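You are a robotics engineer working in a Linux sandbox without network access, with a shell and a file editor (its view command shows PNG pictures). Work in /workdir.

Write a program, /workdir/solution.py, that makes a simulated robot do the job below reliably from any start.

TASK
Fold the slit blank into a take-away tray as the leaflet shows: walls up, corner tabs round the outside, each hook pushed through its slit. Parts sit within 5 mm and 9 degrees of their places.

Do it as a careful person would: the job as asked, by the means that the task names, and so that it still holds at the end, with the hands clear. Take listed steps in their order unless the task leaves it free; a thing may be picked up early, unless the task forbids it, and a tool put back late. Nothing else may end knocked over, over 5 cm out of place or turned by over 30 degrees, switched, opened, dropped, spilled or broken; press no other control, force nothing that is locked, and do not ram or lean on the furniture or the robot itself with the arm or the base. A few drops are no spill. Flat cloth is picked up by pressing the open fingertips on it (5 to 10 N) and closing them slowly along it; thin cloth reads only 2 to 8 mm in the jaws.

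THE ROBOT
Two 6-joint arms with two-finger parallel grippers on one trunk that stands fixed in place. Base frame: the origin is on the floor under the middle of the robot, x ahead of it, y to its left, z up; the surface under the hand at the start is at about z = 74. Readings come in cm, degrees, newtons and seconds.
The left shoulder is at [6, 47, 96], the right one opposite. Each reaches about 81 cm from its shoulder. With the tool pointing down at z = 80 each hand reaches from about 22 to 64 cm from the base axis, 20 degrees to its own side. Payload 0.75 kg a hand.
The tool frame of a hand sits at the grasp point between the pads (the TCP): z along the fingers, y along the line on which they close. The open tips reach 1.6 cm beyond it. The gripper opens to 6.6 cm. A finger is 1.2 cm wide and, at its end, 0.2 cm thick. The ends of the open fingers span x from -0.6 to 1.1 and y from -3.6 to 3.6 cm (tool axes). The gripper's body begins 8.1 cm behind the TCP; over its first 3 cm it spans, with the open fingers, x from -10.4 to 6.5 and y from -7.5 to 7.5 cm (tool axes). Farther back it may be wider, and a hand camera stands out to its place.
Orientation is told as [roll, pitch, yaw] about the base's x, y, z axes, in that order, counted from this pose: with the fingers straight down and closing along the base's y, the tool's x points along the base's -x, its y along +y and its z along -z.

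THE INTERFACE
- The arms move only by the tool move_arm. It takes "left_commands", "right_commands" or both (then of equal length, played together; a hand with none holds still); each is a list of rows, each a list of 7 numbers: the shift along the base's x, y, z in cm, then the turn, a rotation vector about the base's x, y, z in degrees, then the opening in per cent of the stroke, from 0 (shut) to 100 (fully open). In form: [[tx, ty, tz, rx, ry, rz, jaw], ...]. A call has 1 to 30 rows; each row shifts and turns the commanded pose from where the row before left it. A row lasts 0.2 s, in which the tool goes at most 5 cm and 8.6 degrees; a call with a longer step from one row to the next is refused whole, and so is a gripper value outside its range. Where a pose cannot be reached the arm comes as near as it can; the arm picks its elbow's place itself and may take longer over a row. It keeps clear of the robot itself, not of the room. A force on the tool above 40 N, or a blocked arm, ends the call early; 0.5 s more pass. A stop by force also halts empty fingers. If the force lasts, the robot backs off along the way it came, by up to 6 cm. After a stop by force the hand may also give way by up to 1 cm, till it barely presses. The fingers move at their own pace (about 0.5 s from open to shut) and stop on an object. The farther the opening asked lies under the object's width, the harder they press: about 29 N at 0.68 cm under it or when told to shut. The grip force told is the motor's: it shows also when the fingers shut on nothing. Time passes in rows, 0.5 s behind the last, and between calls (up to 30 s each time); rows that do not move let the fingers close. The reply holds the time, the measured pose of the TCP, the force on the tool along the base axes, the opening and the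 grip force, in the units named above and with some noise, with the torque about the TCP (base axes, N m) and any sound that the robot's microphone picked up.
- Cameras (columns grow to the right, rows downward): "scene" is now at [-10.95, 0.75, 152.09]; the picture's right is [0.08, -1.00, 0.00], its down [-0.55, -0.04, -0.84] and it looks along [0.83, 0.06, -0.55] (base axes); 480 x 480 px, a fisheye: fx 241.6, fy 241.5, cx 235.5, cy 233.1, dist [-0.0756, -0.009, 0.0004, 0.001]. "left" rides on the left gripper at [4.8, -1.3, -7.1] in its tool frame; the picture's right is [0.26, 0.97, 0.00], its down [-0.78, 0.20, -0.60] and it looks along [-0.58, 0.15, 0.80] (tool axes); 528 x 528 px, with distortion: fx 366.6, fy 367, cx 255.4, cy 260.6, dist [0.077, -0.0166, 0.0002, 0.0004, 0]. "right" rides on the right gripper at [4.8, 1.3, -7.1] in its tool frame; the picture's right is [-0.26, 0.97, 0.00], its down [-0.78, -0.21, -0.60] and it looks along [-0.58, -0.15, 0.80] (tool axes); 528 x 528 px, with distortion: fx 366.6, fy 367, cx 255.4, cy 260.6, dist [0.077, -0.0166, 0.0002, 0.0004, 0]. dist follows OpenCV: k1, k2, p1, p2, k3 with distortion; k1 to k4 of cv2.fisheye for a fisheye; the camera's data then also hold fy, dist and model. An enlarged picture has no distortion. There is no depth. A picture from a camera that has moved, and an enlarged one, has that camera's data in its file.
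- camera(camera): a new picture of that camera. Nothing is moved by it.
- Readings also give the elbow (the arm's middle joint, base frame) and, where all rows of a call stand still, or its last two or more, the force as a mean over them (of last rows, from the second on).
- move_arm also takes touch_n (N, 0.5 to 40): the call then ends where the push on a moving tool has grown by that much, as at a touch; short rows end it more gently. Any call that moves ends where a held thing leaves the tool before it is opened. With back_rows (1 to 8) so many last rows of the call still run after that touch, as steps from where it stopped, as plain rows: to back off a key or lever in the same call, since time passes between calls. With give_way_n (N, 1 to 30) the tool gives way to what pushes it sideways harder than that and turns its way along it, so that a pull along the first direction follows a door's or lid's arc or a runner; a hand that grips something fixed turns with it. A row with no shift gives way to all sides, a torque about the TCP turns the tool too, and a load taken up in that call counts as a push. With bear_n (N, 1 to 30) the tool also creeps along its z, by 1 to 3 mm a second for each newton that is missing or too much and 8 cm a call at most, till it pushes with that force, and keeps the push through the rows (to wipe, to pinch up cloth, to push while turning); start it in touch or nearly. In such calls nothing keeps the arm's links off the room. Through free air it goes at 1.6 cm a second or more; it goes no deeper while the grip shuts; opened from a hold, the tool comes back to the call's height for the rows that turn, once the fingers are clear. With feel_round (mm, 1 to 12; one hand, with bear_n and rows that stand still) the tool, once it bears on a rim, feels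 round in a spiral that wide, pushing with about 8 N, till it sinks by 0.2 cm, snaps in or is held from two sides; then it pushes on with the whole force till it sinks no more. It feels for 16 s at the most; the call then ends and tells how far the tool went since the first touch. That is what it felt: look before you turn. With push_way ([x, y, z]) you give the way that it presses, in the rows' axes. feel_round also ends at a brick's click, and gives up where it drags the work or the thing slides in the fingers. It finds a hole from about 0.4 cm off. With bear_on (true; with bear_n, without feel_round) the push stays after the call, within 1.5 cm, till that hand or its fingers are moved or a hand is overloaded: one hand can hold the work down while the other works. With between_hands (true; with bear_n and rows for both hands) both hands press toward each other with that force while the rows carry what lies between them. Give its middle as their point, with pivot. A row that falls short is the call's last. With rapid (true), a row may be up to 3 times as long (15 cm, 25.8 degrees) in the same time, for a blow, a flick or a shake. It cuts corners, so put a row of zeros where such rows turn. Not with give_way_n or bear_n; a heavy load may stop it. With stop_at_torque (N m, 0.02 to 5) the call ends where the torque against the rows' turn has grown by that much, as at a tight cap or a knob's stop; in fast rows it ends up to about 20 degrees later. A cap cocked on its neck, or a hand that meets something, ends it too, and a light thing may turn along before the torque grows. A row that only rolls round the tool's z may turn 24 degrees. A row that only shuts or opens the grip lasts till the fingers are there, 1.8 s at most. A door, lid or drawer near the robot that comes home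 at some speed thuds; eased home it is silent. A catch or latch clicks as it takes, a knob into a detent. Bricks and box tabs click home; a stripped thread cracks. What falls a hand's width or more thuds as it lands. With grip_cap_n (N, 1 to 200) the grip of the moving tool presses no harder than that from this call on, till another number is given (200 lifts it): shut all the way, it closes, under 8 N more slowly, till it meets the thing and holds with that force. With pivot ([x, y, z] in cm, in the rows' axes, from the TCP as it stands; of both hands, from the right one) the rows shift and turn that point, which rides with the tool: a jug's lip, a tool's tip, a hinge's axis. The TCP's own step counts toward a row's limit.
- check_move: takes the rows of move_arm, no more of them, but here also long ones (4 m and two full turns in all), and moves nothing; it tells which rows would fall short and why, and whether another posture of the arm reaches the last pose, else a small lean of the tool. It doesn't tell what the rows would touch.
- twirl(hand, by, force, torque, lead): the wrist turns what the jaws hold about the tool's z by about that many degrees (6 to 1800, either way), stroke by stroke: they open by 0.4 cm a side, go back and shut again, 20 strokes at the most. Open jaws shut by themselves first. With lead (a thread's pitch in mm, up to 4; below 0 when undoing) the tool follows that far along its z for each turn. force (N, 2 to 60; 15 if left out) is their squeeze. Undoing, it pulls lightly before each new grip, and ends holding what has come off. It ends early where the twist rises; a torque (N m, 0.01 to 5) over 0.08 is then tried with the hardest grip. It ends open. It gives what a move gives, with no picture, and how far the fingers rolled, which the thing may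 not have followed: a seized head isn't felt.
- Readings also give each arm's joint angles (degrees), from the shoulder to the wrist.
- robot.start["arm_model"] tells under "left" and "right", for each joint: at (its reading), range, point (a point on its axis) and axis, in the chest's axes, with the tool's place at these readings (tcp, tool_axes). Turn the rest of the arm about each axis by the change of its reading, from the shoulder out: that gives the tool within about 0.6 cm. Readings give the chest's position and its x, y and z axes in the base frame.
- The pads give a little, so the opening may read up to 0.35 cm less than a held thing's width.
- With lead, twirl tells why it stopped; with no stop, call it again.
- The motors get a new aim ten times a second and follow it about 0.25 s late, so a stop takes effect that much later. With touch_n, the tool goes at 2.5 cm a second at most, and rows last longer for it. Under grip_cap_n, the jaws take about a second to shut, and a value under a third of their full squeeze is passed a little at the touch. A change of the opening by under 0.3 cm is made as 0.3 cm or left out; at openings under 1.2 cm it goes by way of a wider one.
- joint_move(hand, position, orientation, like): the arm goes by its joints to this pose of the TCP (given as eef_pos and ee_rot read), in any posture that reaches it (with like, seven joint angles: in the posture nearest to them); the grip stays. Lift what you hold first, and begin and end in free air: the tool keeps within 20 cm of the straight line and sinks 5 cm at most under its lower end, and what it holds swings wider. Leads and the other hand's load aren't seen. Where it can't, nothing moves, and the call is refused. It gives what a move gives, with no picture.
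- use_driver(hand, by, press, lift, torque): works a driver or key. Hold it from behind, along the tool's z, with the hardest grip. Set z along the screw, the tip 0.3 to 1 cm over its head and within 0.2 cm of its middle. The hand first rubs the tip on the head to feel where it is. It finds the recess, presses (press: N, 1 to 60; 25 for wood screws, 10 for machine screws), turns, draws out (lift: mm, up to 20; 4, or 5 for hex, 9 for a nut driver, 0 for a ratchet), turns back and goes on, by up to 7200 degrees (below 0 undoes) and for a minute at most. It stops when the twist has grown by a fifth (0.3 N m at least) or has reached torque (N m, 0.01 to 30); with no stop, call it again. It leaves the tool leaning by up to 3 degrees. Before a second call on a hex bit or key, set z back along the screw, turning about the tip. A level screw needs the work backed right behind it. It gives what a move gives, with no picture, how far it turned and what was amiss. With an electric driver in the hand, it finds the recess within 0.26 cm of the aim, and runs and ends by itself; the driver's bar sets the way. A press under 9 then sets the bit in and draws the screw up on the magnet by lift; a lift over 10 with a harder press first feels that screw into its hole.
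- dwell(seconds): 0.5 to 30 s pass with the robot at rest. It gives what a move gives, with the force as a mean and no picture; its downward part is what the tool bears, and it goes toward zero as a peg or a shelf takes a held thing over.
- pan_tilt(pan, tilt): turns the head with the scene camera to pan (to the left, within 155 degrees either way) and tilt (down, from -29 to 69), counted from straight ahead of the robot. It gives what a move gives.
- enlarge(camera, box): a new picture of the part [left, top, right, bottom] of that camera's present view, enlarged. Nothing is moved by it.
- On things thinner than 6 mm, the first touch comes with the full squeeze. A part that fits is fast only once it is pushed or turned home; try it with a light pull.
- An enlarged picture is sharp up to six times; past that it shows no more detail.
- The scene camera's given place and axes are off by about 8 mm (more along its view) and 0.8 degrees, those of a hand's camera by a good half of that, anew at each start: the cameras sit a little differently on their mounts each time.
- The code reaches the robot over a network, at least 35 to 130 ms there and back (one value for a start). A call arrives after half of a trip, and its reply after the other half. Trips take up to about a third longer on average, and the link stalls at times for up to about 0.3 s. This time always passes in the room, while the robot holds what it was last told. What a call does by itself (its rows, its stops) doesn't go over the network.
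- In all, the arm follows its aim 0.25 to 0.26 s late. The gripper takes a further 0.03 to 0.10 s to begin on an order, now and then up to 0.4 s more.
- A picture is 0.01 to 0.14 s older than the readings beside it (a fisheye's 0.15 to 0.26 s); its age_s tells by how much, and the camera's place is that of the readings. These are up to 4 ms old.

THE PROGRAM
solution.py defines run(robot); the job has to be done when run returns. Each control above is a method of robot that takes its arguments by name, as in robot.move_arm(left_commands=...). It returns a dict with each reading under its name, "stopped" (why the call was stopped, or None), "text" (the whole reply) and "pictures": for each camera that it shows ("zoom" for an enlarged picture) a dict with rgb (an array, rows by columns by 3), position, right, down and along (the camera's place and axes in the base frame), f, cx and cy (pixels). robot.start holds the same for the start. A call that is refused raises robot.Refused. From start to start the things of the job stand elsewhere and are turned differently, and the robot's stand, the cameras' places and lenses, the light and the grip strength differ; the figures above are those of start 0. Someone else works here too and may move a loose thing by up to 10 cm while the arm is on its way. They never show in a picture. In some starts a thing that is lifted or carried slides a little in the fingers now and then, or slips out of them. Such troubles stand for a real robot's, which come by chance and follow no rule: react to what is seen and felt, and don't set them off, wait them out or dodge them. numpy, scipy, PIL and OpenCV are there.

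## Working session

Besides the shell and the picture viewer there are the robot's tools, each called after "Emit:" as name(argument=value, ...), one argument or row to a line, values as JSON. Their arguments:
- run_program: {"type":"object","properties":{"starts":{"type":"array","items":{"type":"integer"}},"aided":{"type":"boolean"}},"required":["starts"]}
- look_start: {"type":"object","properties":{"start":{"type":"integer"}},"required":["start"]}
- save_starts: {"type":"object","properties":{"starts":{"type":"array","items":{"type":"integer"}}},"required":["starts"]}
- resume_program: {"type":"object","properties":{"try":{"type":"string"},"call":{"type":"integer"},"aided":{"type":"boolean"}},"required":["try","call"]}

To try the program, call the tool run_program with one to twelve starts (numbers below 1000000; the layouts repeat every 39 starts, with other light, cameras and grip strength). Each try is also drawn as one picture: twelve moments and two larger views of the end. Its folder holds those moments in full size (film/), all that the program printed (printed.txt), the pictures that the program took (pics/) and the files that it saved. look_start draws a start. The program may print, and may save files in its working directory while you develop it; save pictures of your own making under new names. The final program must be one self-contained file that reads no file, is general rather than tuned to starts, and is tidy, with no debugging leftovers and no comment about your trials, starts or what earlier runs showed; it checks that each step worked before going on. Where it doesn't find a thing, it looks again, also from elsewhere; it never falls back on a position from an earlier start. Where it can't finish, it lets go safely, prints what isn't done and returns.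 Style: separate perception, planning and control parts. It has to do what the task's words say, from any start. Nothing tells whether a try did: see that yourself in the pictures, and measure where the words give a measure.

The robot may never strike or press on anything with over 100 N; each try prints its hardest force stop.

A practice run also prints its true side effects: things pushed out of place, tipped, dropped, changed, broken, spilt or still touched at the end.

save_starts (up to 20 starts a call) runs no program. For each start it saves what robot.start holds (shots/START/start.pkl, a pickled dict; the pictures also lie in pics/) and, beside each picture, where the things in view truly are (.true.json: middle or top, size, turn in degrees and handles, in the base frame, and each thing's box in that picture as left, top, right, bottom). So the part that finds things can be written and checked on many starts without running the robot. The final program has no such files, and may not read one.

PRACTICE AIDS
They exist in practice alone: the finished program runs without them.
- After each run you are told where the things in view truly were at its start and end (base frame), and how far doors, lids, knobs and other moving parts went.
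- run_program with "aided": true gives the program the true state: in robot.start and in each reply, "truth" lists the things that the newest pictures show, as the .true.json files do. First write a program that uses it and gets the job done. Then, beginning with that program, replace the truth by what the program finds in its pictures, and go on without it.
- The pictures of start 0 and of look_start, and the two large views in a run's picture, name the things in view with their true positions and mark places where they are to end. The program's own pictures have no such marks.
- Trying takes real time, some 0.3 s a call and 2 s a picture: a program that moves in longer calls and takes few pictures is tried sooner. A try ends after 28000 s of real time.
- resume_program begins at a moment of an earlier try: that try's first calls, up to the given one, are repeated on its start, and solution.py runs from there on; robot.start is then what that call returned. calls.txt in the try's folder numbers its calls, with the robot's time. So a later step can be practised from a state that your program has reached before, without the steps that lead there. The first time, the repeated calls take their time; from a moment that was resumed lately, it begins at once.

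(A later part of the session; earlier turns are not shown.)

Emit:
run_program(
  starts=[49,50,51,52,55,57,58,59,60,61,47,63],
  aided=true,
)

```text
start 49: the program ran to its end; ended at 1277 s after 852 calls; force stops 0; side effects: none; picture: runs/071_start49/film.png
truly, at the start (base frame, cm): slit tray blank middle [37.5, -2.6, 74.1], turned 88.0 degrees; slit tray blank right end wall middle [38.0, 14.3, 74.1], turned to 0.0 degrees (shut 90.0, open 0.0); slit tray blank back right corner tab middle [25.1, 14.6, 74.1], turned to 0.0 degrees (shut 90.0, open 0.0); slit tray blank left end wall middle [37.0, -19.6, 74.1], turned to 0.0 degrees (shut 90.0, open 0.0); slit tray blank back side wall middle [24.7, -2.2, 74.1], turned to 0.0 degrees (shut 90.0, open 0.0); slit tray blank back left corner tab middle [24.1, -19.0, 74.1], turned to 0.0 degrees (shut 90.0, open 0.0); slit tray blank front right corner tab middle [50.9, 13.8, 74.1], turned to 0.0 degrees (shut 90.0, open 0.0); slit tray blank front right hook middle [51.0, 16.0, 74.1], turned to 0.0 degrees (shut 90.0, open 0.0); slit tray blank front side wall middle [50.3, -3.0, 74.1], turned to 0.0 degrees (shut 90.0, open 0.0); slit tray blank front left corner tab middle [49.9, -19.8, 74.1], turned to 0.0 degrees (shut 90.0, open 0.0); slit tray blank front left hook middle [49.8, -22.0, 74.1], turned to 0.0 degrees (shut 90.0, open 0.0); tray leaflet middle [67.3, -0.5, 87.3], turned -86.0 degrees
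truly, at the end (base frame, cm): slit tray blank middle [34.7, -2.2, 74.1], turned 91.0 degrees; slit tray blank back left corner tab middle [25.6, -17.7, 76.1], turned to 89.4 degrees (shut 90.0, open 0.0); slit tray blank back left hook middle [27.3, -17.2, 76.1], turned to 93.2 degrees (shut 90.0, open 0.0); slit tray blank left end wall middle [35.0, -17.3, 76.0], turned to 89.5 degrees (shut 90.0, open 0.0); slit tray blank front left hook middle [42.7, -16.9, 76.1], turned to 94.2 degrees (shut 90.0, open 0.0); slit tray blank right end wall middle [34.4, 12.9, 76.0], turned to 89.5 degrees (shut 90.0, open 0.0); slit tray blank back right corner tab middle [25.1, 13.0, 76.1], turned to 89.6 degrees (shut 90.0, open 0.0); slit tray blank back right hook middle [26.7, 12.5, 76.1], turned to 92.8 degrees (shut 90.0, open 0.0); slit tray blank front left corner tab middle [44.3, -17.3, 76.1], turned to 90.1 degrees (shut 90.0, open 0.0); slit tray blank front right hook middle [42.1, 12.7, 76.1], turned to 92.8 degrees (shut 90.0, open 0.0); slit tray blank front right corner tab middle [43.8, 13.3, 76.1], turned to 90.2 degrees (shut 90.0, open 0.0); slit tray blank back side wall middle [23.8, -2.4, 76.0], turned to 90.4 degrees (shut 90.0, open 0.0); slit tray blank front side wall middle [45.6, -2.0, 76.0], turned to 90.9 degrees (shut 90.0, open 0.0)
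truly, parts that move: slit tray blank right end wall turns from 90 (shut) to 0 (open) degrees: 0 at the start, 0 to 172 on the way, 89.5 at the end; slit tray blank back right corner tab turns from 90 (shut) to 0 (open) degrees: 0 at the start, 0 to 90.5 on the way, 89.6 at the end; slit tray blank left end wall turns from 90 (shut) to 0 (open) degrees: 0 at the start, -0.8 to 167.4 on the way, 89.5 at the end; slit tray blank back side wall turns from 90 (shut) to 0 (open) degrees: 0 at the start, 0 to 90.9 on the way, 90.4 at the end; slit tray blank back left corner tab turns from 90 (shut) to 0 (open) degrees: 0 at the start, 0 to 90.1 on the way, 89.4 at the end; slit tray blank front right corner tab turns from 90 (shut) to 0 (open) degrees: 0 at the start, 0 to 90.3 on the way, 90.2 at the end; slit tray blank front right hook turns from 90 (shut) to 0 (open) degrees: 0 at the start, 0 to 172 on the way, 92.8 at the end; slit tray blank front side wall turns from 90 (shut) to 0 (open) degrees: 0 at the start, 0 to 90.9 on the way, 90.9 at the end
The tray is folded and all four hooks hold.
END calls 852 pics 100 3199s E+=90 E-=90 S+=90 S-=91 T++=90 T+-=90 T-+=89 T--=90 H++=93 H+-=93 H-+=93 H--=94

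start 50: the program ran to its end; ended at 1241 s after 860 calls; force stops 0; side effects: none; picture: runs/071_start50/film.png
truly, at the start (base frame, cm): slit tray blank middle [38.3, -2.1, 74.1], turned -88.0 degrees; slit tray blank right end wall middle [38.8, -19.0, 74.1], turned to 0.0 degrees (shut 90.0, open 0.0); slit tray blank front right corner tab middle [25.9, -19.3, 74.1], turned to 0.0 degrees (shut 90.0, open 0.0); slit tray blank left end wall middle [37.8, 14.8, 74.1], turned to 0.0 degrees (shut 90.0, open 0.0); slit tray blank back right corner tab middle [51.8, -18.5, 74.1], turned to 0.0 degrees (shut 90.0, open 0.0); slit tray blank back right hook middle [51.8, -20.7, 74.1], turned to 0.0 degrees (shut 90.0, open 0.0); slit tray blank front left corner tab middle [24.9, 14.3, 74.1], turned to 0.0 degrees (shut 90.0, open 0.0); slit tray blank front side wall middle [25.6, -2.5, 74.1], turned to 0.0 degrees (shut 90.0, open 0.0); slit tray blank back left corner tab middle [50.7, 15.1, 74.1], turned to 0.0 degrees (shut 90.0, open 0.0); tray leaflet middle [66.1, -13.9, 87.3], turned -110.0 degrees; slit tray blank back left hook middle [50.7, 17.3, 74.1], turned to 0.0 degrees (shut 90.0, open 0.0); slit tray blank back side wall middle [51.1, -1.7, 74.1], turned to 0.0 degrees (shut 90.0, open 0.0)
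truly, at the end (base frame, cm): slit tray blank middle [37.1, 1.5, 74.1], turned -110.0 degrees; slit tray blank front left corner tab middle [33.6, 19.1, 76.1], turned to 89.6 degrees (shut 90.0, open 0.0); slit tray blank front left hook middle [35.0, 18.1, 76.1], turned to 93.9 degrees (shut 90.0, open 0.0); slit tray blank back right corner tab middle [40.7, -16.1, 76.1], turned to 90.0 degrees (shut 90.0, open 0.0); slit tray blank back right hook middle [39.3, -15.0, 76.1], turned to 92.5 degrees (shut 90.0, open 0.0); slit tray blank right end wall middle [32.0, -12.6, 76.0], turned to 89.5 degrees (shut 90.0, open 0.0); slit tray blank left end wall middle [42.3, 15.7, 76.0], turned to 89.4 degrees (shut 90.0, open 0.0); slit tray blank front right hook middle [24.8, -9.8, 76.1], turned to 90.9 degrees (shut 90.0, open 0.0); slit tray blank front right corner tab middle [23.1, -9.7, 76.1], turned to 89.5 degrees (shut 90.0, open 0.0); slit tray blank back left hook middle [49.4, 12.8, 76.1], turned to 93.1 degrees (shut 90.0, open 0.0); slit tray blank front side wall middle [26.9, 5.2, 76.0], turned to 90.4 degrees (shut 90.0, open 0.0); slit tray blank back left corner tab middle [51.2, 12.7, 76.1], turned to 90.0 degrees (shut 90.0, open 0.0); slit tray blank back side wall middle [47.3, -2.2, 76.0], turned to 90.9 degrees (shut 90.0, open 0.0); tray leaflet middle [66.1, -13.9, 87.3], turned -110.0 degrees
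truly, parts that move: slit tray blank right end wall turns from 90 (shut) to 0 (open) degrees: 0 at the start, -0.5 to 164 on the way, 89.5 at the end; slit tray blank front right corner tab turns from 90 (shut) to 0 (open) degrees: 0 at the start, -0.1 to 90.3 on the way, 89.5 at the end; slit tray blank left end wall turns from 90 (shut) to 0 (open) degrees: 0 at the start, 0 to 172 on the way, 89.4 at the end; slit tray blank back right corner tab turns from 90 (shut) to 0 (open) degrees: 0 at the start, 0 to 90.4 on the way, 90 at the end; slit tray blank back right hook turns from 90 (shut) to 0 (open) degrees: 0 at the start, 0 to 172 on the way, 92.5 at the end; slit tray blank front left corner tab turns from 90 (shut) to 0 (open) degrees: 0 at the start, 0 to 90.2 on the way, 89.6 at the end; slit tray blank front side wall turns from 90 (shut) to 0 (open) degrees: 0 at the start, 0 to 90.9 on the way, 90.4 at the end; slit tray blank back left corner tab turns from 90 (shut) to 0 (open) degrees: 0 at the start, 0 to 90.1 on the way, 90 at the end
The tray is folded and all four hooks hold.
END calls 860 pics 100 3050s E+=90 E-=89 S+=91 S-=90 T++=90 T+-=90 T-+=90 T--=90 H++=92 H+-=91 H-+=93 H--=94

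start 51: the program ran to its end; ended at 1305 s after 847 calls; force stops 0; side effects: none; picture: runs/071_start51/film.png
truly, at the start (base frame, cm): slit tray blank middle [32.7, 5.7, 74.1], turned -92.0 degrees; slit tray blank left end wall middle [33.3, 22.6, 74.1], turned to 0.0 degrees (shut 90.0, open 0.0); slit tray blank back left corner tab middle [46.2, 22.1, 74.1], turned to 0.0 degrees (shut 90.0, open 0.0); slit tray blank back left hook middle [46.2, 24.3, 74.1], turned to 0.0 degrees (shut 90.0, open 0.0); slit tray blank back side wall middle [45.5, 5.3, 74.1], turned to 0.0 degrees (shut 90.0, open 0.0); slit tray blank right end wall middle [32.2, -11.3, 74.1], turned to 0.0 degrees (shut 90.0, open 0.0); slit tray blank front right corner tab middle [19.3, -10.8, 74.1], turned to 0.0 degrees (shut 90.0, open 0.0); slit tray blank front right hook middle [19.3, -13.0, 74.1], turned to 0.0 degrees (shut 90.0, open 0.0); slit tray blank front side wall middle [20.0, 6.1, 74.1], turned to 0.0 degrees (shut 90.0, open 0.0); slit tray blank back right corner tab middle [45.1, -11.6, 74.1], turned to 0.0 degrees (shut 90.0, open 0.0); slit tray blank back right hook middle [45.0, -13.7, 74.1], turned to 0.0 degrees (shut 90.0, open 0.0); tray leaflet middle [66.4, -8.6, 87.3], turned -92.0 degrees
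truly, at the end (base frame, cm): slit tray blank middle [35.4, -0.8, 74.1], turned -84.0 degrees; slit tray blank front right corner tab middle [27.7, -17.0, 76.1], turned to 89.4 degrees (shut 90.0, open 0.0); slit tray blank front right hook middle [29.4, -16.3, 76.1], turned to 92.2 degrees (shut 90.0, open 0.0); slit tray blank right end wall middle [37.0, -15.7, 76.0], turned to 89.4 degrees (shut 90.0, open 0.0); slit tray blank left end wall middle [33.8, 14.2, 76.0], turned to 89.6 degrees (shut 90.0, open 0.0); slit tray blank front left hook middle [26.2, 13.1, 76.1], turned to 90.7 degrees (shut 90.0, open 0.0); slit tray blank front left corner tab middle [24.5, 13.5, 76.1], turned to 90.0 degrees (shut 90.0, open 0.0); slit tray blank back left hook middle [41.5, 14.8, 76.1], turned to 92.9 degrees (shut 90.0, open 0.0); slit tray blank back left corner tab middle [43.1, 15.5, 76.1], turned to 90.2 degrees (shut 90.0, open 0.0); slit tray blank back right hook middle [44.7, -14.7, 76.1], turned to 92.6 degrees (shut 90.0, open 0.0); slit tray blank back right corner tab middle [46.4, -15.0, 76.1], turned to 90.1 degrees (shut 90.0, open 0.0); slit tray blank front side wall middle [24.6, -1.9, 76.0], turned to 90.4 degrees (shut 90.0, open 0.0); slit tray blank back side wall middle [46.2, 0.4, 76.0], turned to 90.9 degrees (shut 90.0, open 0.0); tray leaflet middle [66.5, -8.6, 87.3], turned -92.0 degrees
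truly, parts that move: slit tray blank left end wall turns from 90 (shut) to 0 (open) degrees: 0 at the start, -1.1 to 166.8 on the way, 89.6 at the end; slit tray blank back left corner tab turns from 90 (shut) to 0 (open) degrees: 0 at the start, 0 to 90.5 on the way, 90.2 at the end; slit tray blank back left hook turns from 90 (shut) to 0 (open) degrees: 0 at the start, -0.5 to 172 on the way, 92.9 at the end; slit tray blank back side wall turns from 90 (shut) to 0 (open) degrees: 0 at the start, 0 to 90.9 on the way, 90.9 at the end; slit tray blank right end wall turns from 90 (shut) to 0 (open) degrees: 0 at the start, 0 to 172 on the way, 89.4 at the end; slit tray blank front right corner tab turns from 90 (shut) to 0 (open) degrees: 0 at the start, 0 to 90.2 on the way, 89.4 at the end; slit tray blank front right hook turns from 90 (shut) to 0 (open) degrees: 0 at the start, 0 to 172 on the way, 92.2 at the end; slit tray blank front side wall turns from 90 (shut) to 0 (open) degrees: 0 at the start, 0 to 90.9 on the way, 90.4 at the end
The tray is folded and all four hooks hold.
END calls 847 pics 99 3276s E+=89 E-=90 S+=91 S-=90 T++=90 T+-=89 T-+=90 T--=90 H++=93 H+-=92 H-+=93 H--=91

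start 52: the program ran to its end; ended at 1420 s after 901 calls; force stops 0; side effects: none; picture: runs/071_start52/film.png
truly, at the start (base frame, cm): slit tray blank middle [46.5, 6.8, 74.1], turned -91.0 degrees; slit tray blank front right hook middle [33.4, -12.1, 74.1], turned to 0.0 degrees (shut 90.0, open 0.0); slit tray blank front right corner tab middle [33.4, -9.9, 74.1], turned to 0.0 degrees (shut 90.0, open 0.0); slit tray blank front left corner tab middle [33.7, 23.7, 74.1], turned to 0.0 degrees (shut 90.0, open 0.0); slit tray blank front left hook middle [33.7, 25.9, 74.1], turned to 0.0 degrees (shut 90.0, open 0.0); slit tray blank left end wall middle [46.6, 23.7, 74.1], turned to 0.0 degrees (shut 90.0, open 0.0); slit tray blank right end wall middle [46.3, -10.2, 74.1], turned to 0.0 degrees (shut 90.0, open 0.0); slit tray blank front side wall middle [33.7, 6.9, 74.1], turned to 0.0 degrees (shut 90.0, open 0.0); slit tray blank back left corner tab middle [59.5, 23.5, 74.1], turned to 0.0 degrees (shut 90.0, open 0.0); slit tray blank back left hook middle [59.5, 25.7, 74.1], turned to 0.0 degrees (shut 90.0, open 0.0); slit tray blank back right hook middle [59.2, -12.3, 74.1], turned to 0.0 degrees (shut 90.0, open 0.0); slit tray blank back right corner tab middle [59.2, -10.2, 74.1], turned to 0.0 degrees (shut 90.0, open 0.0); slit tray blank back side wall middle [59.2, 6.7, 74.1], turned to 0.0 degrees (shut 90.0, open 0.0)
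truly, at the end (base frame, cm): slit tray blank middle [37.6, 5.8, 74.1], turned -97.0 degrees; slit tray blank front left corner tab middle [30.0, 22.1, 76.1], turned to 89.4 degrees (shut 90.0, open 0.0); slit tray blank front left hook middle [31.6, 21.4, 76.1], turned to 92.7 degrees (shut 90.0, open 0.0); slit tray blank left end wall middle [39.3, 20.8, 76.0], turned to 89.4 degrees (shut 90.0, open 0.0); slit tray blank back left hook middle [46.9, 19.7, 76.1], turned to 90.7 degrees (shut 90.0, open 0.0); slit tray blank back left corner tab middle [48.7, 20.0, 76.1], turned to 89.7 degrees (shut 90.0, open 0.0); slit tray blank right end wall middle [35.9, -9.2, 76.0], turned to 89.4 degrees (shut 90.0, open 0.0); slit tray blank front right corner tab middle [26.6, -8.4, 76.1], turned to 89.2 degrees (shut 90.0, open 0.0); slit tray blank front right hook middle [28.3, -8.1, 76.1], turned to 89.6 degrees (shut 90.0, open 0.0); slit tray blank back right hook middle [43.6, -9.8, 76.1], turned to 92.7 degrees (shut 90.0, open 0.0); slit tray blank back right corner tab middle [45.2, -10.5, 76.1], turned to 90.1 degrees (shut 90.0, open 0.0); slit tray blank front side wall middle [26.8, 7.1, 76.0], turned to 90.2 degrees (shut 90.0, open 0.0); slit tray blank back side wall middle [48.4, 4.6, 76.0], turned to 90.9 degrees (shut 90.0, open 0.0)
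truly, parts that move: slit tray blank front right hook turns from 90 (shut) to 0 (open) degrees: 0 at the start, 0 to 172 on the way, 89.6 at the end; slit tray blank front right corner tab turns from 90 (shut) to 0 (open) degrees: 0 at the start, 0 to 90.1 on the way, 89.2 at the end; slit tray blank front left corner tab turns from 90 (shut) to 0 (open) degrees: 0 at the start, 0 to 91.2 on the way, 89.4 at the end; slit tray blank front left hook turns from 90 (shut) to 0 (open) degrees: 0 at the start, -0.4 to 172 on the way, 92.7 at the end; slit tray blank left end wall turns from 90 (shut) to 0 (open) degrees: 0 at the start, -0.2 to 171.4 on the way, 89.4 at the end; slit tray blank right end wall turns from 90 (shut) to 0 (open) degrees: 0 at the start, 0 to 168.6 on the way, 89.4 at the end; slit tray blank front side wall turns from 90 (shut) to 0 (open) degrees: 0 at the start, 0 to 90.9 on the way, 90.2 at the end; slit tray blank back left corner tab turns from 90 (shut) to 0 (open) degrees: 0 at the start, 0 to 90.1 on the way, 89.7 at the end
The tray is folded and all four hooks hold.
END calls 901 pics 103 3418s E+=89 E-=89 S+=91 S-=90 T++=90 T+-=89 T-+=90 T--=89 H++=93 H+-=90 H-+=91 H--=93

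start 55: the program ran to its end; ended at 1403 s after 936 calls; force stops 0; side effects: none; picture: runs/071_start55/film.png
truly, at the start (base frame, cm): slit tray blank middle [35.8, 10.2, 74.1], turned -62.0 degrees; slit tray blank back left corner tab middle [39.2, 31.2, 74.1], turned to 0.0 degrees (shut 90.0, open 0.0); slit tray blank back left hook middle [38.1, 33.1, 74.1], turned to 0.0 degrees (shut 90.0, open 0.0); slit tray blank left end wall middle [27.7, 25.2, 74.1], turned to 0.0 degrees (shut 90.0, open 0.0); slit tray blank back side wall middle [47.0, 16.3, 74.1], turned to 0.0 degrees (shut 90.0, open 0.0); tray leaflet middle [67.4, 23.0, 87.3], turned -78.0 degrees; slit tray blank front side wall middle [24.6, 4.2, 74.1], turned to 0.0 degrees (shut 90.0, open 0.0); slit tray blank front right corner tab middle [32.4, -10.7, 74.1], turned to 0.0 degrees (shut 90.0, open 0.0); slit tray blank front right hook middle [33.5, -12.6, 74.1], turned to 0.0 degrees (shut 90.0, open 0.0); slit tray blank right end wall middle [43.9, -4.7, 74.1], turned to 0.0 degrees (shut 90.0, open 0.0); slit tray blank back right corner tab middle [55.2, 1.6, 74.1], turned to 0.0 degrees (shut 90.0, open 0.0); slit tray blank back right hook middle [56.2, -0.4, 74.1], turned to 0.0 degrees (shut 90.0, open 0.0)
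truly, at the end (base frame, cm): slit tray blank middle [37.6, -2.3, 74.1], turned -72.0 degrees; slit tray blank front right corner tab middle [33.3, -19.8, 76.1], turned to 89.8 degrees (shut 90.0, open 0.0); slit tray blank front right hook middle [34.8, -18.8, 76.1], turned to 90.0 degrees (shut 90.0, open 0.0); slit tray blank right end wall middle [42.2, -16.7, 76.0], turned to 89.6 degrees (shut 90.0, open 0.0); slit tray blank back left corner tab middle [41.9, 15.1, 76.1], turned to 90.0 degrees (shut 90.0, open 0.0); slit tray blank back left hook middle [40.5, 14.1, 76.1], turned to 90.5 degrees (shut 90.0, open 0.0); slit tray blank left end wall middle [33.1, 12.0, 76.0], turned to 89.5 degrees (shut 90.0, open 0.0); slit tray blank front left hook middle [25.8, 9.5, 76.1], turned to 90.1 degrees (shut 90.0, open 0.0); slit tray blank front left corner tab middle [24.1, 9.5, 76.1], turned to 89.5 degrees (shut 90.0, open 0.0); slit tray blank back right hook middle [49.4, -14.1, 76.1], turned to 90.0 degrees (shut 90.0, open 0.0); slit tray blank back right corner tab middle [51.2, -14.1, 76.1], turned to 90.4 degrees (shut 90.0, open 0.0); slit tray blank front side wall middle [27.2, -5.6, 76.0], turned to 90.4 degrees (shut 90.0, open 0.0); tray leaflet middle [67.4, 23.0, 87.3], turned -78.0 degrees; slit tray blank back side wall middle [48.0, 0.9, 76.0], turned to 90.9 degrees (shut 90.0, open 0.0)
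truly, parts that move: slit tray blank back left corner tab turns from 90 (shut) to 0 (open) degrees: 0 at the start, 0 to 90.4 on the way, 90 at the end; slit tray blank back left hook turns from 90 (shut) to 0 (open) degrees: 0 at the start, 0 to 172 on the way, 90.5 at the end; slit tray blank left end wall turns from 90 (shut) to 0 (open) degrees: 0 at the start, -0.8 to 172 on the way, 89.5 at the end; slit tray blank back side wall turns from 90 (shut) to 0 (open) degrees: 0 at the start, 0 to 90.9 on the way, 90.9 at the end; slit tray blank front side wall turns from 90 (shut) to 0 (open) degrees: 0 at the start, 0 to 90.9 on the way, 90.4 at the end; slit tray blank front right corner tab turns from 90 (shut) to 0 (open) degrees: 0 at the start, 0 to 90.6 on the way, 89.8 at the end; slit tray blank front right hook turns from 90 (shut) to 0 (open) degrees: 0 at the start, 0 to 172 on the way, 90 at the end; slit tray blank right end wall turns from 90 (shut) to 0 (open) degrees: 0 at the start, 0 to 172 on the way, 89.6 at the end
The tray is folded and all four hooks hold.
END calls 936 pics 106 3372s E+=90 E-=90 S+=91 S-=90 T++=90 T+-=90 T-+=90 T--=90 H++=90 H+-=90 H-+=90 H--=90

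start 57: the program ran to its end; ended at 1212 s after 798 calls; force stops 0; side effects: none; picture: runs/071_start57/film.png
truly, at the start (base frame, cm): slit tray blank middle [37.3, 1.6, 74.1], turned -82.0 degrees; slit tray blank left end wall middle [34.9, 18.4, 74.1], turned to 0.0 degrees (shut 90.0, open 0.0); slit tray blank front left corner tab middle [22.1, 16.5, 74.1], turned to 0.0 degrees (shut 90.0, open 0.0); slit tray blank front right corner tab middle [26.8, -16.9, 74.1], turned to 0.0 degrees (shut 90.0, open 0.0); slit tray blank front right hook middle [27.2, -19.0, 74.1], turned to 0.0 degrees (shut 90.0, open 0.0); slit tray blank right end wall middle [39.6, -15.2, 74.1], turned to 0.0 degrees (shut 90.0, open 0.0); slit tray blank back left corner tab middle [47.7, 20.1, 74.1], turned to 0.0 degrees (shut 90.0, open 0.0); slit tray blank front side wall middle [24.6, -0.2, 74.1], turned to 0.0 degrees (shut 90.0, open 0.0); slit tray blank back left hook middle [47.4, 22.2, 74.1], turned to 0.0 degrees (shut 90.0, open 0.0); slit tray blank back side wall middle [49.9, 3.4, 74.1], turned to 0.0 degrees (shut 90.0, open 0.0); slit tray blank back right corner tab middle [52.4, -13.3, 74.1], turned to 0.0 degrees (shut 90.0, open 0.0); slit tray blank back right hook middle [52.7, -15.4, 74.1], turned to 0.0 degrees (shut 90.0, open 0.0); tray leaflet middle [66.2, -5.2, 87.3], turned -84.0 degrees
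truly, at the end (base frame, cm): slit tray blank middle [35.3, -0.2, 74.1], turned -85.0 degrees; slit tray blank front right corner tab middle [27.4, -16.3, 76.1], turned to 89.7 degrees (shut 90.0, open 0.0); slit tray blank front right hook middle [29.0, -15.7, 76.1], turned to 92.8 degrees (shut 90.0, open 0.0); slit tray blank left end wall middle [33.9, 14.8, 76.0], turned to 89.4 degrees (shut 90.0, open 0.0); slit tray blank right end wall middle [36.7, -15.2, 76.0], turned to 89.4 degrees (shut 90.0, open 0.0); slit tray blank front left hook middle [26.2, 13.9, 76.1], turned to 92.7 degrees (shut 90.0, open 0.0); slit tray blank front left corner tab middle [24.5, 14.2, 76.1], turned to 89.3 degrees (shut 90.0, open 0.0); slit tray blank back left hook middle [41.5, 15.3, 76.1], turned to 90.1 degrees (shut 90.0, open 0.0); slit tray blank back left corner tab middle [43.2, 15.9, 76.1], turned to 89.8 degrees (shut 90.0, open 0.0); slit tray blank back right hook middle [44.3, -14.2, 76.1], turned to 92.5 degrees (shut 90.0, open 0.0); slit tray blank back right corner tab middle [46.0, -14.5, 76.1], turned to 90.2 degrees (shut 90.0, open 0.0); slit tray blank front side wall middle [24.4, -1.2, 76.0], turned to 90.4 degrees (shut 90.0, open 0.0); slit tray blank back side wall middle [46.1, 0.8, 76.0], turned to 90.9 degrees (shut 90.0, open 0.0)
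truly, parts that move: slit tray blank left end wall turns from 90 (shut) to 0 (open) degrees: 0 at the start, 0 to 172 on the way, 89.4 at the end; slit tray blank front left corner tab turns from 90 (shut) to 0 (open) degrees: 0 at the start, 0 to 90.1 on the way, 89.3 at the end; slit tray blank front right corner tab turns from 90 (shut) to 0 (open) degrees: 0 at the start, -0.1 to 90.4 on the way, 89.7 at the end; slit tray blank front right hook turns from 90 (shut) to 0 (open) degrees: 0 at the start, 0 to 172 on the way, 92.8 at the end; slit tray blank right end wall turns from 90 (shut) to 0 (open) degrees: 0 at the start, -0.4 to 163.9 on the way, 89.4 at the end; slit tray blank back left corner tab turns from 90 (shut) to 0 (open) degrees: 0 at the start, 0 to 90.1 on the way, 89.8 at the end; slit tray blank front side wall turns from 90 (shut) to 0 (open) degrees: 0 at the start, 0 to 90.9 on the way, 90.4 at the end; slit tray blank back left hook turns from 90 (shut) to 0 (open) degrees: 0 at the start, -0.1 to 172 on the way, 90.1 at the end
The tray is folded and all four hooks hold.
END calls 798 pics 93 3071s E+=89 E-=89 S+=91 S-=90 T++=90 T+-=90 T-+=90 T--=89 H++=92 H+-=93 H-+=90 H--=93

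start 58: the program ran to its end; ended at 1550 s after 996 calls; force stops 0; side effects: none; picture: runs/071_start58/film.png
truly, at the start (base frame, cm): slit tray blank middle [40.6, 6.5, 74.1], turned -106.0 degrees; slit tray blank front left hook middle [33.4, 28.3, 74.1], turned to 0.0 degrees (shut 90.0, open 0.0); slit tray blank front left corner tab middle [32.8, 26.2, 74.1], turned to 0.0 degrees (shut 90.0, open 0.0); slit tray blank left end wall middle [45.3, 22.8, 74.1], turned to 0.0 degrees (shut 90.0, open 0.0); slit tray blank right end wall middle [36.0, -9.8, 74.1], turned to 0.0 degrees (shut 90.0, open 0.0); slit tray blank front right corner tab middle [23.6, -6.2, 74.1], turned to 0.0 degrees (shut 90.0, open 0.0); slit tray blank back right hook middle [47.8, -15.4, 74.1], turned to 0.0 degrees (shut 90.0, open 0.0); slit tray blank back right corner tab middle [48.4, -13.3, 74.1], turned to 0.0 degrees (shut 90.0, open 0.0); slit tray blank back left hook middle [58.2, 21.2, 74.1], turned to 0.0 degrees (shut 90.0, open 0.0); slit tray blank back left corner tab middle [57.7, 19.1, 74.1], turned to 0.0 degrees (shut 90.0, open 0.0); slit tray blank front side wall middle [28.3, 10.0, 74.1], turned to 0.0 degrees (shut 90.0, open 0.0); slit tray blank back side wall middle [52.9, 3.0, 74.1], turned to 0.0 degrees (shut 90.0, open 0.0)
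truly, at the end (base frame, cm): slit tray blank middle [34.7, -0.3, 74.1], turned -84.0 degrees; slit tray blank front right corner tab middle [26.9, -16.5, 76.1], turned to 89.3 degrees (shut 90.0, open 0.0); slit tray blank front right hook middle [28.4, -15.8, 76.1], turned to 95.1 degrees (shut 90.0, open 0.0); slit tray blank right end wall middle [36.2, -15.3, 76.0], turned to 89.4 degrees (shut 90.0, open 0.0); slit tray blank left end wall middle [33.2, 14.7, 76.0], turned to 89.6 degrees (shut 90.0, open 0.0); slit tray blank front left hook middle [25.6, 13.7, 76.1], turned to 87.5 degrees (shut 90.0, open 0.0); slit tray blank front left corner tab middle [23.8, 14.0, 76.1], turned to 89.4 degrees (shut 90.0, open 0.0); slit tray blank back left hook middle [40.9, 15.2, 76.1], turned to 92.4 degrees (shut 90.0, open 0.0); slit tray blank back left corner tab middle [42.5, 15.9, 76.1], turned to 90.2 degrees (shut 90.0, open 0.0); slit tray blank back right hook middle [43.8, -14.2, 76.1], turned to 95.3 degrees (shut 90.0, open 0.0); slit tray blank back right corner tab middle [45.5, -14.6, 76.1], turned to 90.1 degrees (shut 90.0, open 0.0); slit tray blank front side wall middle [23.8, -1.4, 76.0], turned to 90.3 degrees (shut 90.0, open 0.0); slit tray blank back side wall middle [45.5, 0.8, 76.0], turned to 90.9 degrees (shut 90.0, open 0.0)
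truly, parts that move: slit tray blank front left hook turns from 90 (shut) to 0 (open) degrees: 0 at the start, 0 to 172 on the way, 87.5 at the end; slit tray blank front left corner tab turns from 90 (shut) to 0 (open) degrees: 0 at the start, 0 to 90.1 on the way, 89.4 at the end; slit tray blank left end wall turns from 90 (shut) to 0 (open) degrees: 0 at the start, -0.3 to 172 on the way, 89.6 at the end; slit tray blank right end wall turns from 90 (shut) to 0 (open) degrees: 0 at the start, 0 to 169.4 on the way, 89.4 at the end; slit tray blank front right corner tab turns from 90 (shut) to 0 (open) degrees: 0 at the start, 0 to 90.3 on the way, 89.3 at the end; slit tray blank back right hook turns from 90 (shut) to 0 (open) degrees: 0 at the start, 0 to 172 on the way, 95.3 at the end; slit tray blank back right corner tab turns from 90 (shut) to 0 (open) degrees: 0 at the start, 0 to 90.2 on the way, 90.1 at the end; slit tray blank back left hook turns from 90 (shut) to 0 (open) degrees: 0 at the start, -0.1 to 172 on the way, 92.4 at the end
The tray is folded and all four hooks hold.
END calls 996 pics 111 3628s E+=89 E-=90 S+=91 S-=90 T++=90 T+-=89 T-+=90 T--=89 H++=95 H+-=95 H-+=92 H--=88

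start 59: the program ran to its end; ended at 1346 s after 874 calls; force stops 0; side effects: none; picture: runs/071_start59/film.png
truly, at the start (base frame, cm): slit tray blank middle [26.9, 10.9, 74.1], turned -71.0 degrees; slit tray blank right end wall middle [32.4, -5.1, 74.1], turned to 0.0 degrees (shut 90.0, open 0.0); slit tray blank back right corner tab middle [44.6, -0.8, 74.1], turned to 0.0 degrees (shut 90.0, open 0.0); slit tray blank back side wall middle [38.9, 15.1, 74.1], turned to 0.0 degrees (shut 90.0, open 0.0); tray leaflet middle [66.2, 18.6, 87.3], turned -91.0 degrees; slit tray blank back right hook middle [45.3, -2.9, 74.1], turned to 0.0 degrees (shut 90.0, open 0.0); slit tray blank left end wall middle [21.3, 26.9, 74.1], turned to 0.0 degrees (shut 90.0, open 0.0)
truly, at the end (base frame, cm): slit tray blank middle [36.8, 2.2, 74.1], turned -83.0 degrees; slit tray blank left end wall middle [34.8, 17.1, 76.0], turned to 89.3 degrees (shut 90.0, open 0.0); slit tray blank front left hook middle [27.3, 15.9, 76.1], turned to 90.2 degrees (shut 90.0, open 0.0); slit tray blank front left corner tab middle [25.5, 16.2, 76.1], turned to 89.6 degrees (shut 90.0, open 0.0); slit tray blank back left hook middle [42.5, 17.9, 76.1], turned to 89.6 degrees (shut 90.0, open 0.0); slit tray blank back left corner tab middle [44.1, 18.6, 76.1], turned to 89.4 degrees (shut 90.0, open 0.0); slit tray blank front right corner tab middle [29.5, -14.2, 76.1], turned to 89.8 degrees (shut 90.0, open 0.0); slit tray blank front right hook middle [31.1, -13.5, 76.1], turned to 90.9 degrees (shut 90.0, open 0.0); slit tray blank right end wall middle [38.8, -12.8, 76.0], turned to 89.4 degrees (shut 90.0, open 0.0); slit tray blank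 back right hook middle [46.4, -11.5, 76.1], turned to 92.8 degrees (shut 90.0, open 0.0); slit tray blank back right corner tab middle [48.1, -11.8, 76.1], turned to 90.1 degrees (shut 90.0, open 0.0); slit tray blank front side wall middle [26.0, 0.8, 76.0], turned to 90.7 degrees (shut 90.0, open 0.0); slit tray blank back side wall middle [47.6, 3.6, 76.0], turned to 90.9 degrees (shut 90.0, open 0.0); tray leaflet middle [66.2, 18.6, 87.3], turned -91.0 degrees
truly, parts that move: slit tray blank right end wall turns from 90 (shut) to 0 (open) degrees: 0 at the start, 0 to 170.9 on the way, 89.4 at the end; slit tray blank back right corner tab turns from 90 (shut) to 0 (open) degrees: 0 at the start, 0 to 90.2 on the way, 90.1 at the end; slit tray blank back side wall turns from 90 (shut) to 0 (open) degrees: 0 at the start, 0 to 90.9 on the way, 90.9 at the end; slit tray blank back right hook turns from 90 (shut) to 0 (open) degrees: 0 at the start, -0.1 to 172 on the way, 92.8 at the end; slit tray blank left end wall turns from 90 (shut) to 0 (open) degrees: 0 at the start, 0 to 167.9 on the way, 89.3 at the end; slit tray blank back left hook turns from 90 (shut) to 0 (open) degrees: 0 at the start, 0 to 172 on the way, 89.6 at the end; slit tray blank back left corner tab turns from 90 (shut) to 0 (open) degrees: 0 at the start, 0 to 90.2 on the way, 89.4 at the end; slit tray blank front left corner tab turns from 90 (shut) to 0 (open) degrees: 0 at the start, 0 to 90.1 on the way, 89.6 at the end
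The tray is folded and all four hooks hold.
END calls 874 pics 101 3244s E+=89 E-=89 S+=91 S-=91 T++=90 T+-=90 T-+=89 T--=90 H++=93 H+-=91 H-+=90 H--=90

start 60: the program ran to its end; ended at 1607 s after 1044 calls; force stops 0; side effects: none; picture: runs/071_start60/film.png
truly, at the start (base frame, cm): slit tray blank middle [31.2, 15.1, 74.1], turned -70.0 degrees; slit tray blank front right corner tab middle [24.7, -5.1, 74.1], turned to 0.0 degrees (shut 90.0, open 0.0); slit tray blank right end wall middle [36.9, -0.9, 74.1], turned to 0.0 degrees (shut 90.0, open 0.0); slit tray blank front right hook middle [25.4, -7.1, 74.1], turned to 0.0 degrees (shut 90.0, open 0.0); slit tray blank back left corner tab middle [37.8, 35.3, 74.1], turned to 0.0 degrees (shut 90.0, open 0.0); slit tray blank back left hook middle [37.0, 37.3, 74.1], turned to 0.0 degrees (shut 90.0, open 0.0); slit tray blank left end wall middle [25.6, 31.1, 74.1], turned to 0.0 degrees (shut 90.0, open 0.0); slit tray blank front side wall middle [19.2, 10.8, 74.1], turned to 0.0 degrees (shut 90.0, open 0.0); slit tray blank back right corner tab middle [49.0, 3.5, 74.1], turned to 0.0 degrees (shut 90.0, open 0.0); slit tray blank back right hook middle [49.7, 1.5, 74.1], turned to 0.0 degrees (shut 90.0, open 0.0); slit tray blank back side wall middle [43.3, 19.4, 74.1], turned to 0.0 degrees (shut 90.0, open 0.0); tray leaflet middle [64.2, 12.0, 87.3], turned -81.0 degrees
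truly, at the end (base frame, cm): slit tray blank middle [35.0, 2.1, 74.1], turned -90.0 degrees; slit tray blank front left corner tab middle [25.8, 17.5, 76.1], turned to 89.2 degrees (shut 90.0, open 0.0); slit tray blank front left hook middle [27.5, 17.0, 76.1], turned to 92.2 degrees (shut 90.0, open 0.0); slit tray blank left end wall middle [35.2, 17.1, 76.0], turned to 89.4 degrees (shut 90.0, open 0.0); slit tray blank back left hook middle [42.8, 16.8, 76.1], turned to 92.6 degrees (shut 90.0, open 0.0); slit tray blank front right corner tab middle [25.6, -13.2, 76.1], turned to 89.9 degrees (shut 90.0, open 0.0); slit tray blank right end wall middle [34.9, -13.0, 76.0], turned to 89.4 degrees (shut 90.0, open 0.0); slit tray blank front right hook middle [27.2, -12.7, 76.1], turned to 92.8 degrees (shut 90.0, open 0.0); slit tray blank back left corner tab middle [44.5, 17.3, 76.1], turned to 89.6 degrees (shut 90.0, open 0.0); slit tray blank back right hook middle [42.6, -12.8, 76.1], turned to 92.9 degrees (shut 90.0, open 0.0); slit tray blank back right corner tab middle [44.3, -13.3, 76.1], turned to 90.2 degrees (shut 90.0, open 0.0); slit tray blank front side wall middle [24.2, 2.1, 76.0], turned to 90.6 degrees (shut 90.0, open 0.0); slit tray blank back side wall middle [45.9, 2.0, 76.0], turned to 90.9 degrees (shut 90.0, open 0.0); tray leaflet middle [64.2, 12.0, 87.3], turned -81.0 degrees
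truly, parts that move: slit tray blank front right corner tab turns from 90 (shut) to 0 (open) degrees: 0 at the start, 0 to 90.3 on the way, 89.9 at the end; slit tray blank right end wall turns from 90 (shut) to 0 (open) degrees: 0 at the start, 0 to 172 on the way, 89.4 at the end; slit tray blank front right hook turns from 90 (shut) to 0 (open) degrees: 0 at the start, 0 to 172 on the way, 92.8 at the end; slit tray blank back left corner tab turns from 90 (shut) to 0 (open) degrees: 0 at the start, 0 to 90.2 on the way, 89.6 at the end; slit tray blank back left hook turns from 90 (shut) to 0 (open) degrees: 0 at the start, 0 to 172 on the way, 92.6 at the end; slit tray blank left end wall turns from 90 (shut) to 0 (open) degrees: 0 at the start, -0.5 to 167.6 on the way, 89.4 at the end; slit tray blank front side wall turns from 90 (shut) to 0 (open) degrees: 0 at the start, 0 to 90.9 on the way, 90.6 at the end; slit tray blank back right corner tab turns from 90 (shut) to 0 (open) degrees: 0 at the start, 0 to 90.2 on the way, 90.2 at the end
The tray is folded and all four hooks hold.
END calls 1044 pics 116 3738s E+=89 E-=89 S+=91 S-=91 T++=90 T+-=90 T-+=90 T--=89 H++=93 H+-=93 H-+=93 H--=92

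start 61: the program ran to its end; ended at 1230 s after 850 calls; force stops 0; side effects: none; picture: runs/071_start61/film.png
truly, at the start (base frame, cm): slit tray blank middle [41.5, 1.9, 74.1], turned -114.0 degrees; slit tray blank right end wall middle [34.7, -13.6, 74.1], turned to 0.0 degrees (shut 90.0, open 0.0); slit tray blank back right corner tab middle [46.6, -18.7, 74.1], turned to 0.0 degrees (shut 90.0, open 0.0); slit tray blank back right hook middle [45.7, -20.7, 74.1], turned to 0.0 degrees (shut 90.0, open 0.0); slit tray blank front side wall middle [29.7, 7.0, 74.1], turned to 0.0 degrees (shut 90.0, open 0.0); slit tray blank back side wall middle [53.2, -3.2, 74.1], turned to 0.0 degrees (shut 90.0, open 0.0); slit tray blank front left corner tab middle [36.3, 22.5, 74.1], turned to 0.0 degrees (shut 90.0, open 0.0); slit tray blank front left hook middle [37.2, 24.5, 74.1], turned to 0.0 degrees (shut 90.0, open 0.0); slit tray blank left end wall middle [48.2, 17.4, 74.1], turned to 0.0 degrees (shut 90.0, open 0.0); tray leaflet middle [70.3, -3.4, 87.3], turned -112.0 degrees; slit tray blank back left corner tab middle [60.0, 12.1, 74.1], turned to 0.0 degrees (shut 90.0, open 0.0); slit tray blank back left hook middle [60.9, 14.2, 74.1], turned to 0.0 degrees (shut 90.0, open 0.0)
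truly, at the end (base frame, cm): slit tray blank middle [37.5, 1.5, 74.1], turned -110.0 degrees; slit tray blank front left corner tab middle [33.9, 19.1, 76.1], turned to 89.8 degrees (shut 90.0, open 0.0); slit tray blank front left hook middle [35.3, 18.0, 76.1], turned to 92.4 degrees (shut 90.0, open 0.0); slit tray blank back right corner tab middle [41.1, -16.1, 76.1], turned to 90.0 degrees (shut 90.0, open 0.0); slit tray blank back right hook middle [39.7, -15.1, 76.1], turned to 90.0 degrees (shut 90.0, open 0.0); slit tray blank right end wall middle [32.4, -12.7, 76.0], turned to 89.5 degrees (shut 90.0, open 0.0); slit tray blank left end wall middle [42.6, 15.6, 76.0], turned to 89.7 degrees (shut 90.0, open 0.0); slit tray blank front right hook middle [25.2, -9.9, 76.1], turned to 89.9 degrees (shut 90.0, open 0.0); slit tray blank front right corner tab middle [23.5, -9.7, 76.1], turned to 89.4 degrees (shut 90.0, open 0.0); slit tray blank back left hook middle [49.8, 12.7, 76.1], turned to 92.6 degrees (shut 90.0, open 0.0); slit tray blank front side wall middle [27.3, 5.2, 76.0], turned to 90.4 degrees (shut 90.0, open 0.0); slit tray blank back left corner tab middle [51.5, 12.7, 76.1], turned to 90.5 degrees (shut 90.0, open 0.0); slit tray blank back side wall middle [47.7, -2.2, 76.0], turned to 90.9 degrees (shut 90.0, open 0.0)
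truly, parts that move: slit tray blank right end wall turns from 90 (shut) to 0 (open) degrees: 0 at the start, 0 to 172 on the way, 89.5 at the end; slit tray blank back right corner tab turns from 90 (shut) to 0 (open) degrees: 0 at the start, 0 to 90.4 on the way, 90 at the end; slit tray blank back right hook turns from 90 (shut) to 0 (open) degrees: 0 at the start, 0 to 172 on the way, 90 at the end; slit tray blank front side wall turns from 90 (shut) to 0 (open) degrees: 0 at the start, 0 to 91 on the way, 90.4 at the end; slit tray blank back side wall turns from 90 (shut) to 0 (open) degrees: 0 at the start, 0 to 90.9 on the way, 90.9 at the end; slit tray blank front left corner tab turns from 90 (shut) to 0 (open) degrees: 0 at the start, 0 to 90.4 on the way, 89.8 at the end; slit tray blank front left hook turns from 90 (shut) to 0 (open) degrees: 0 at the start, 0 to 172 on the way, 92.4 at the end; slit tray blank left end wall turns from 90 (shut) to 0 (open) degrees: 0 at the start, -0.9 to 168.1 on the way, 89.7 at the end
The tray is folded and all four hooks hold.
END calls 850 pics 98 3100s E+=90 E-=90 S+=91 S-=90 T++=90 T+-=89 T-+=90 T--=90 H++=90 H+-=90 H-+=93 H--=92

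start 47: the program ran to its end; ended at 1432 s after 932 calls; force stops 0; side effects: none; picture: runs/071_start47/film.png
truly, at the start (base frame, cm): slit tray blank middle [42.9, 13.2, 74.1], turned -101.0 degrees; slit tray blank left end wall middle [46.1, 29.9, 74.1], turned to 0.0 degrees (shut 90.0, open 0.0); slit tray blank front left corner tab middle [33.4, 32.2, 74.1], turned to 0.0 degrees (shut 90.0, open 0.0); slit tray blank back left hook middle [59.2, 29.5, 74.1], turned to 0.0 degrees (shut 90.0, open 0.0); slit tray blank back left corner tab middle [58.8, 27.3, 74.1], turned to 0.0 degrees (shut 90.0, open 0.0); slit tray blank right end wall middle [39.7, -3.4, 74.1], turned to 0.0 degrees (shut 90.0, open 0.0); slit tray blank front right corner tab middle [27.0, -0.8, 74.1], turned to 0.0 degrees (shut 90.0, open 0.0); slit tray blank front side wall middle [30.4, 15.7, 74.1], turned to 0.0 degrees (shut 90.0, open 0.0); slit tray blank back side wall middle [55.5, 10.8, 74.1], turned to 0.0 degrees (shut 90.0, open 0.0); slit tray blank back right corner tab middle [52.4, -5.7, 74.1], turned to 0.0 degrees (shut 90.0, open 0.0); slit tray blank back right hook middle [52.0, -7.9, 74.1], turned to 0.0 degrees (shut 90.0, open 0.0); tray leaflet middle [73.5, 4.9, 87.3], turned -95.0 degrees
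truly, at the end (base frame, cm): slit tray blank middle [37.0, 4.3, 74.1], turned -91.0 degrees; slit tray blank front left corner tab middle [27.8, 19.7, 76.1], turned to 89.3 degrees (shut 90.0, open 0.0); slit tray blank front left hook middle [29.5, 19.2, 76.1], turned to 94.0 degrees (shut 90.0, open 0.0); slit tray blank left end wall middle [37.2, 19.3, 76.0], turned to 89.6 degrees (shut 90.0, open 0.0); slit tray blank back left hook middle [44.9, 18.9, 76.1], turned to 92.4 degrees (shut 90.0, open 0.0); slit tray blank back left corner tab middle [46.6, 19.4, 76.1], turned to 90.2 degrees (shut 90.0, open 0.0); slit tray blank front right corner tab middle [27.4, -10.9, 76.1], turned to 89.5 degrees (shut 90.0, open 0.0); slit tray blank front right hook middle [29.1, -10.5, 76.1], turned to 92.4 degrees (shut 90.0, open 0.0); slit tray blank right end wall middle [36.8, -10.8, 76.0], turned to 89.4 degrees (shut 90.0, open 0.0); slit tray blank back right hook middle [44.5, -10.6, 76.1], turned to 92.3 degrees (shut 90.0, open 0.0); slit tray blank back right corner tab middle [46.1, -11.2, 76.1], turned to 90.1 degrees (shut 90.0, open 0.0); slit tray blank front side wall middle [26.1, 4.4, 76.0], turned to 90.3 degrees (shut 90.0, open 0.0); slit tray blank back side wall middle [47.9, 4.1, 76.0], turned to 90.9 degrees (shut 90.0, open 0.0)
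truly, parts that move: slit tray blank left end wall turns from 90 (shut) to 0 (open) degrees: 0 at the start, 0 to 167.3 on the way, 89.6 at the end; slit tray blank front left corner tab turns from 90 (shut) to 0 (open) degrees: 0 at the start, 0 to 90.2 on the way, 89.3 at the end; slit tray blank back left hook turns from 90 (shut) to 0 (open) degrees: 0 at the start, 0 to 172 on the way, 92.4 at the end; slit tray blank back left corner tab turns from 90 (shut) to 0 (open) degrees: 0 at the start, 0 to 90.5 on the way, 90.2 at the end; slit tray blank right end wall turns from 90 (shut) to 0 (open) degrees: 0 at the start, 0 to 170.7 on the way, 89.4 at the end; slit tray blank front right corner tab turns from 90 (shut) to 0 (open) degrees: 0 at the start, 0 to 90.2 on the way, 89.5 at the end; slit tray blank front side wall turns from 90 (shut) to 0 (open) degrees: 0 at the start, 0 to 90.9 on the way, 90.3 at the end; slit tray blank back side wall turns from 90 (shut) to 0 (open) degrees: 0 at the start, 0 to 90.9 on the way, 90.9 at the end
The tray is folded and all four hooks hold.
END calls 932 pics 105 3366s E+=89 E-=90 S+=91 S-=90 T++=90 T+-=90 T-+=90 T--=89 H++=92 H+-=92 H-+=92 H--=94

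start 63: the program ran to its end; ended at 1707 s after 1035 calls; force stops 1, the hardest at 40 N; side effects: none; picture: runs/071_start63/film.png
truly, at the start (base frame, cm): slit tray blank middle [45.3, 0.8, 74.1], turned -90.0 degrees; slit tray blank front right hook middle [32.6, -18.2, 74.1], turned to 0.0 degrees (shut 90.0, open 0.0); slit tray blank front right corner tab middle [32.5, -16.0, 74.1], turned to 0.0 degrees (shut 90.0, open 0.0); slit tray blank right end wall middle [45.4, -16.1, 74.1], turned to 0.0 degrees (shut 90.0, open 0.0); slit tray blank front left hook middle [32.3, 19.8, 74.1], turned to 0.0 degrees (shut 90.0, open 0.0); slit tray blank front left corner tab middle [32.3, 17.6, 74.1], turned to 0.0 degrees (shut 90.0, open 0.0); slit tray blank left end wall middle [45.2, 17.8, 74.1], turned to 0.0 degrees (shut 90.0, open 0.0); slit tray blank front side wall middle [32.6, 0.8, 74.1], turned to 0.0 degrees (shut 90.0, open 0.0); slit tray blank back right hook middle [58.4, -18.1, 74.1], turned to 0.0 degrees (shut 90.0, open 0.0); slit tray blank back right corner tab middle [58.4, -15.9, 74.1], turned to 0.0 degrees (shut 90.0, open 0.0); slit tray blank back left hook middle [58.1, 19.9, 74.1], turned to 0.0 degrees (shut 90.0, open 0.0); slit tray blank back left corner tab middle [58.2, 17.7, 74.1], turned to 0.0 degrees (shut 90.0, open 0.0); slit tray blank back side wall middle [58.1, 0.9, 74.1], turned to 0.0 degrees (shut 90.0, open 0.0)
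truly, at the end (base frame, cm): slit tray blank middle [40.2, 5.3, 74.1], turned -92.0 degrees; slit tray blank front left corner tab middle [31.5, 21.0, 76.1], turned to 89.3 degrees (shut 90.0, open 0.0); slit tray blank front left hook middle [33.1, 20.4, 76.1], turned to 92.4 degrees (shut 90.0, open 0.0); slit tray blank left end wall middle [40.8, 20.3, 76.0], turned to 89.4 degrees (shut 90.0, open 0.0); slit tray blank back left hook middle [48.5, 19.8, 76.1], turned to 94.4 degrees (shut 90.0, open 0.0); slit tray blank back left corner tab middle [50.2, 20.2, 76.1], turned to 89.7 degrees (shut 90.0, open 0.0); slit tray blank front right corner tab middle [30.2, -9.7, 76.1], turned to 89.0 degrees (shut 90.0, open 0.0); slit tray blank front right hook middle [31.9, -9.3, 76.1], turned to 91.5 degrees (shut 90.0, open 0.0); slit tray blank right end wall middle [39.6, -9.8, 76.0], turned to 89.4 degrees (shut 90.0, open 0.0); slit tray blank front side wall middle [29.3, 5.7, 76.0], turned to 90.1 degrees (shut 90.0, open 0.0); slit tray blank back right hook middle [47.3, -9.8, 76.1], turned to 92.8 degrees (shut 90.0, open 0.0); slit tray blank back right corner tab middle [49.0, -10.4, 76.1], turned to 90.0 degrees (shut 90.0, open 0.0); slit tray blank back side wall middle [51.1, 4.8, 76.0], turned to 90.9 degrees (shut 90.0, open 0.0)
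truly, parts that move: slit tray blank front right hook turns from 90 (shut) to 0 (open) degrees: 0 at the start, 0 to 172 on the way, 91.5 at the end; slit tray blank front right corner tab turns from 90 (shut) to 0 (open) degrees: 0 at the start, 0 to 90.1 on the way, 89 at the end; slit tray blank right end wall turns from 90 (shut) to 0 (open) degrees: 0 at the start, -0.7 to 168.7 on the way, 89.4 at the end; slit tray blank front left hook turns from 90 (shut) to 0 (open) degrees: 0 at the start, 0 to 172 on the way, 92.4 at the end; slit tray blank front left corner tab turns from 90 (shut) to 0 (open) degrees: 0 at the start, 0 to 90.2 on the way, 89.3 at the end; slit tray blank left end wall turns from 90 (shut) to 0 (open) degrees: 0 at the start, 0 to 172 on the way, 89.4 at the end; slit tray blank front side wall turns from 90 (shut) to 0 (open) degrees: 0 at the start, 0 to 90.9 on the way, 90.1 at the end; slit tray blank back right hook turns from 90 (shut) to 0 (open) degrees: 0 at the start, -0.3 to 172 on the way, 92.8 at the end
The tray is folded and all four hooks hold.
END calls 1035 pics 113 3913s E+=89 E-=89 S+=91 S-=90 T++=90 T+-=89 T-+=90 T--=89 H++=93 H+-=92 H-+=94 H--=92
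```

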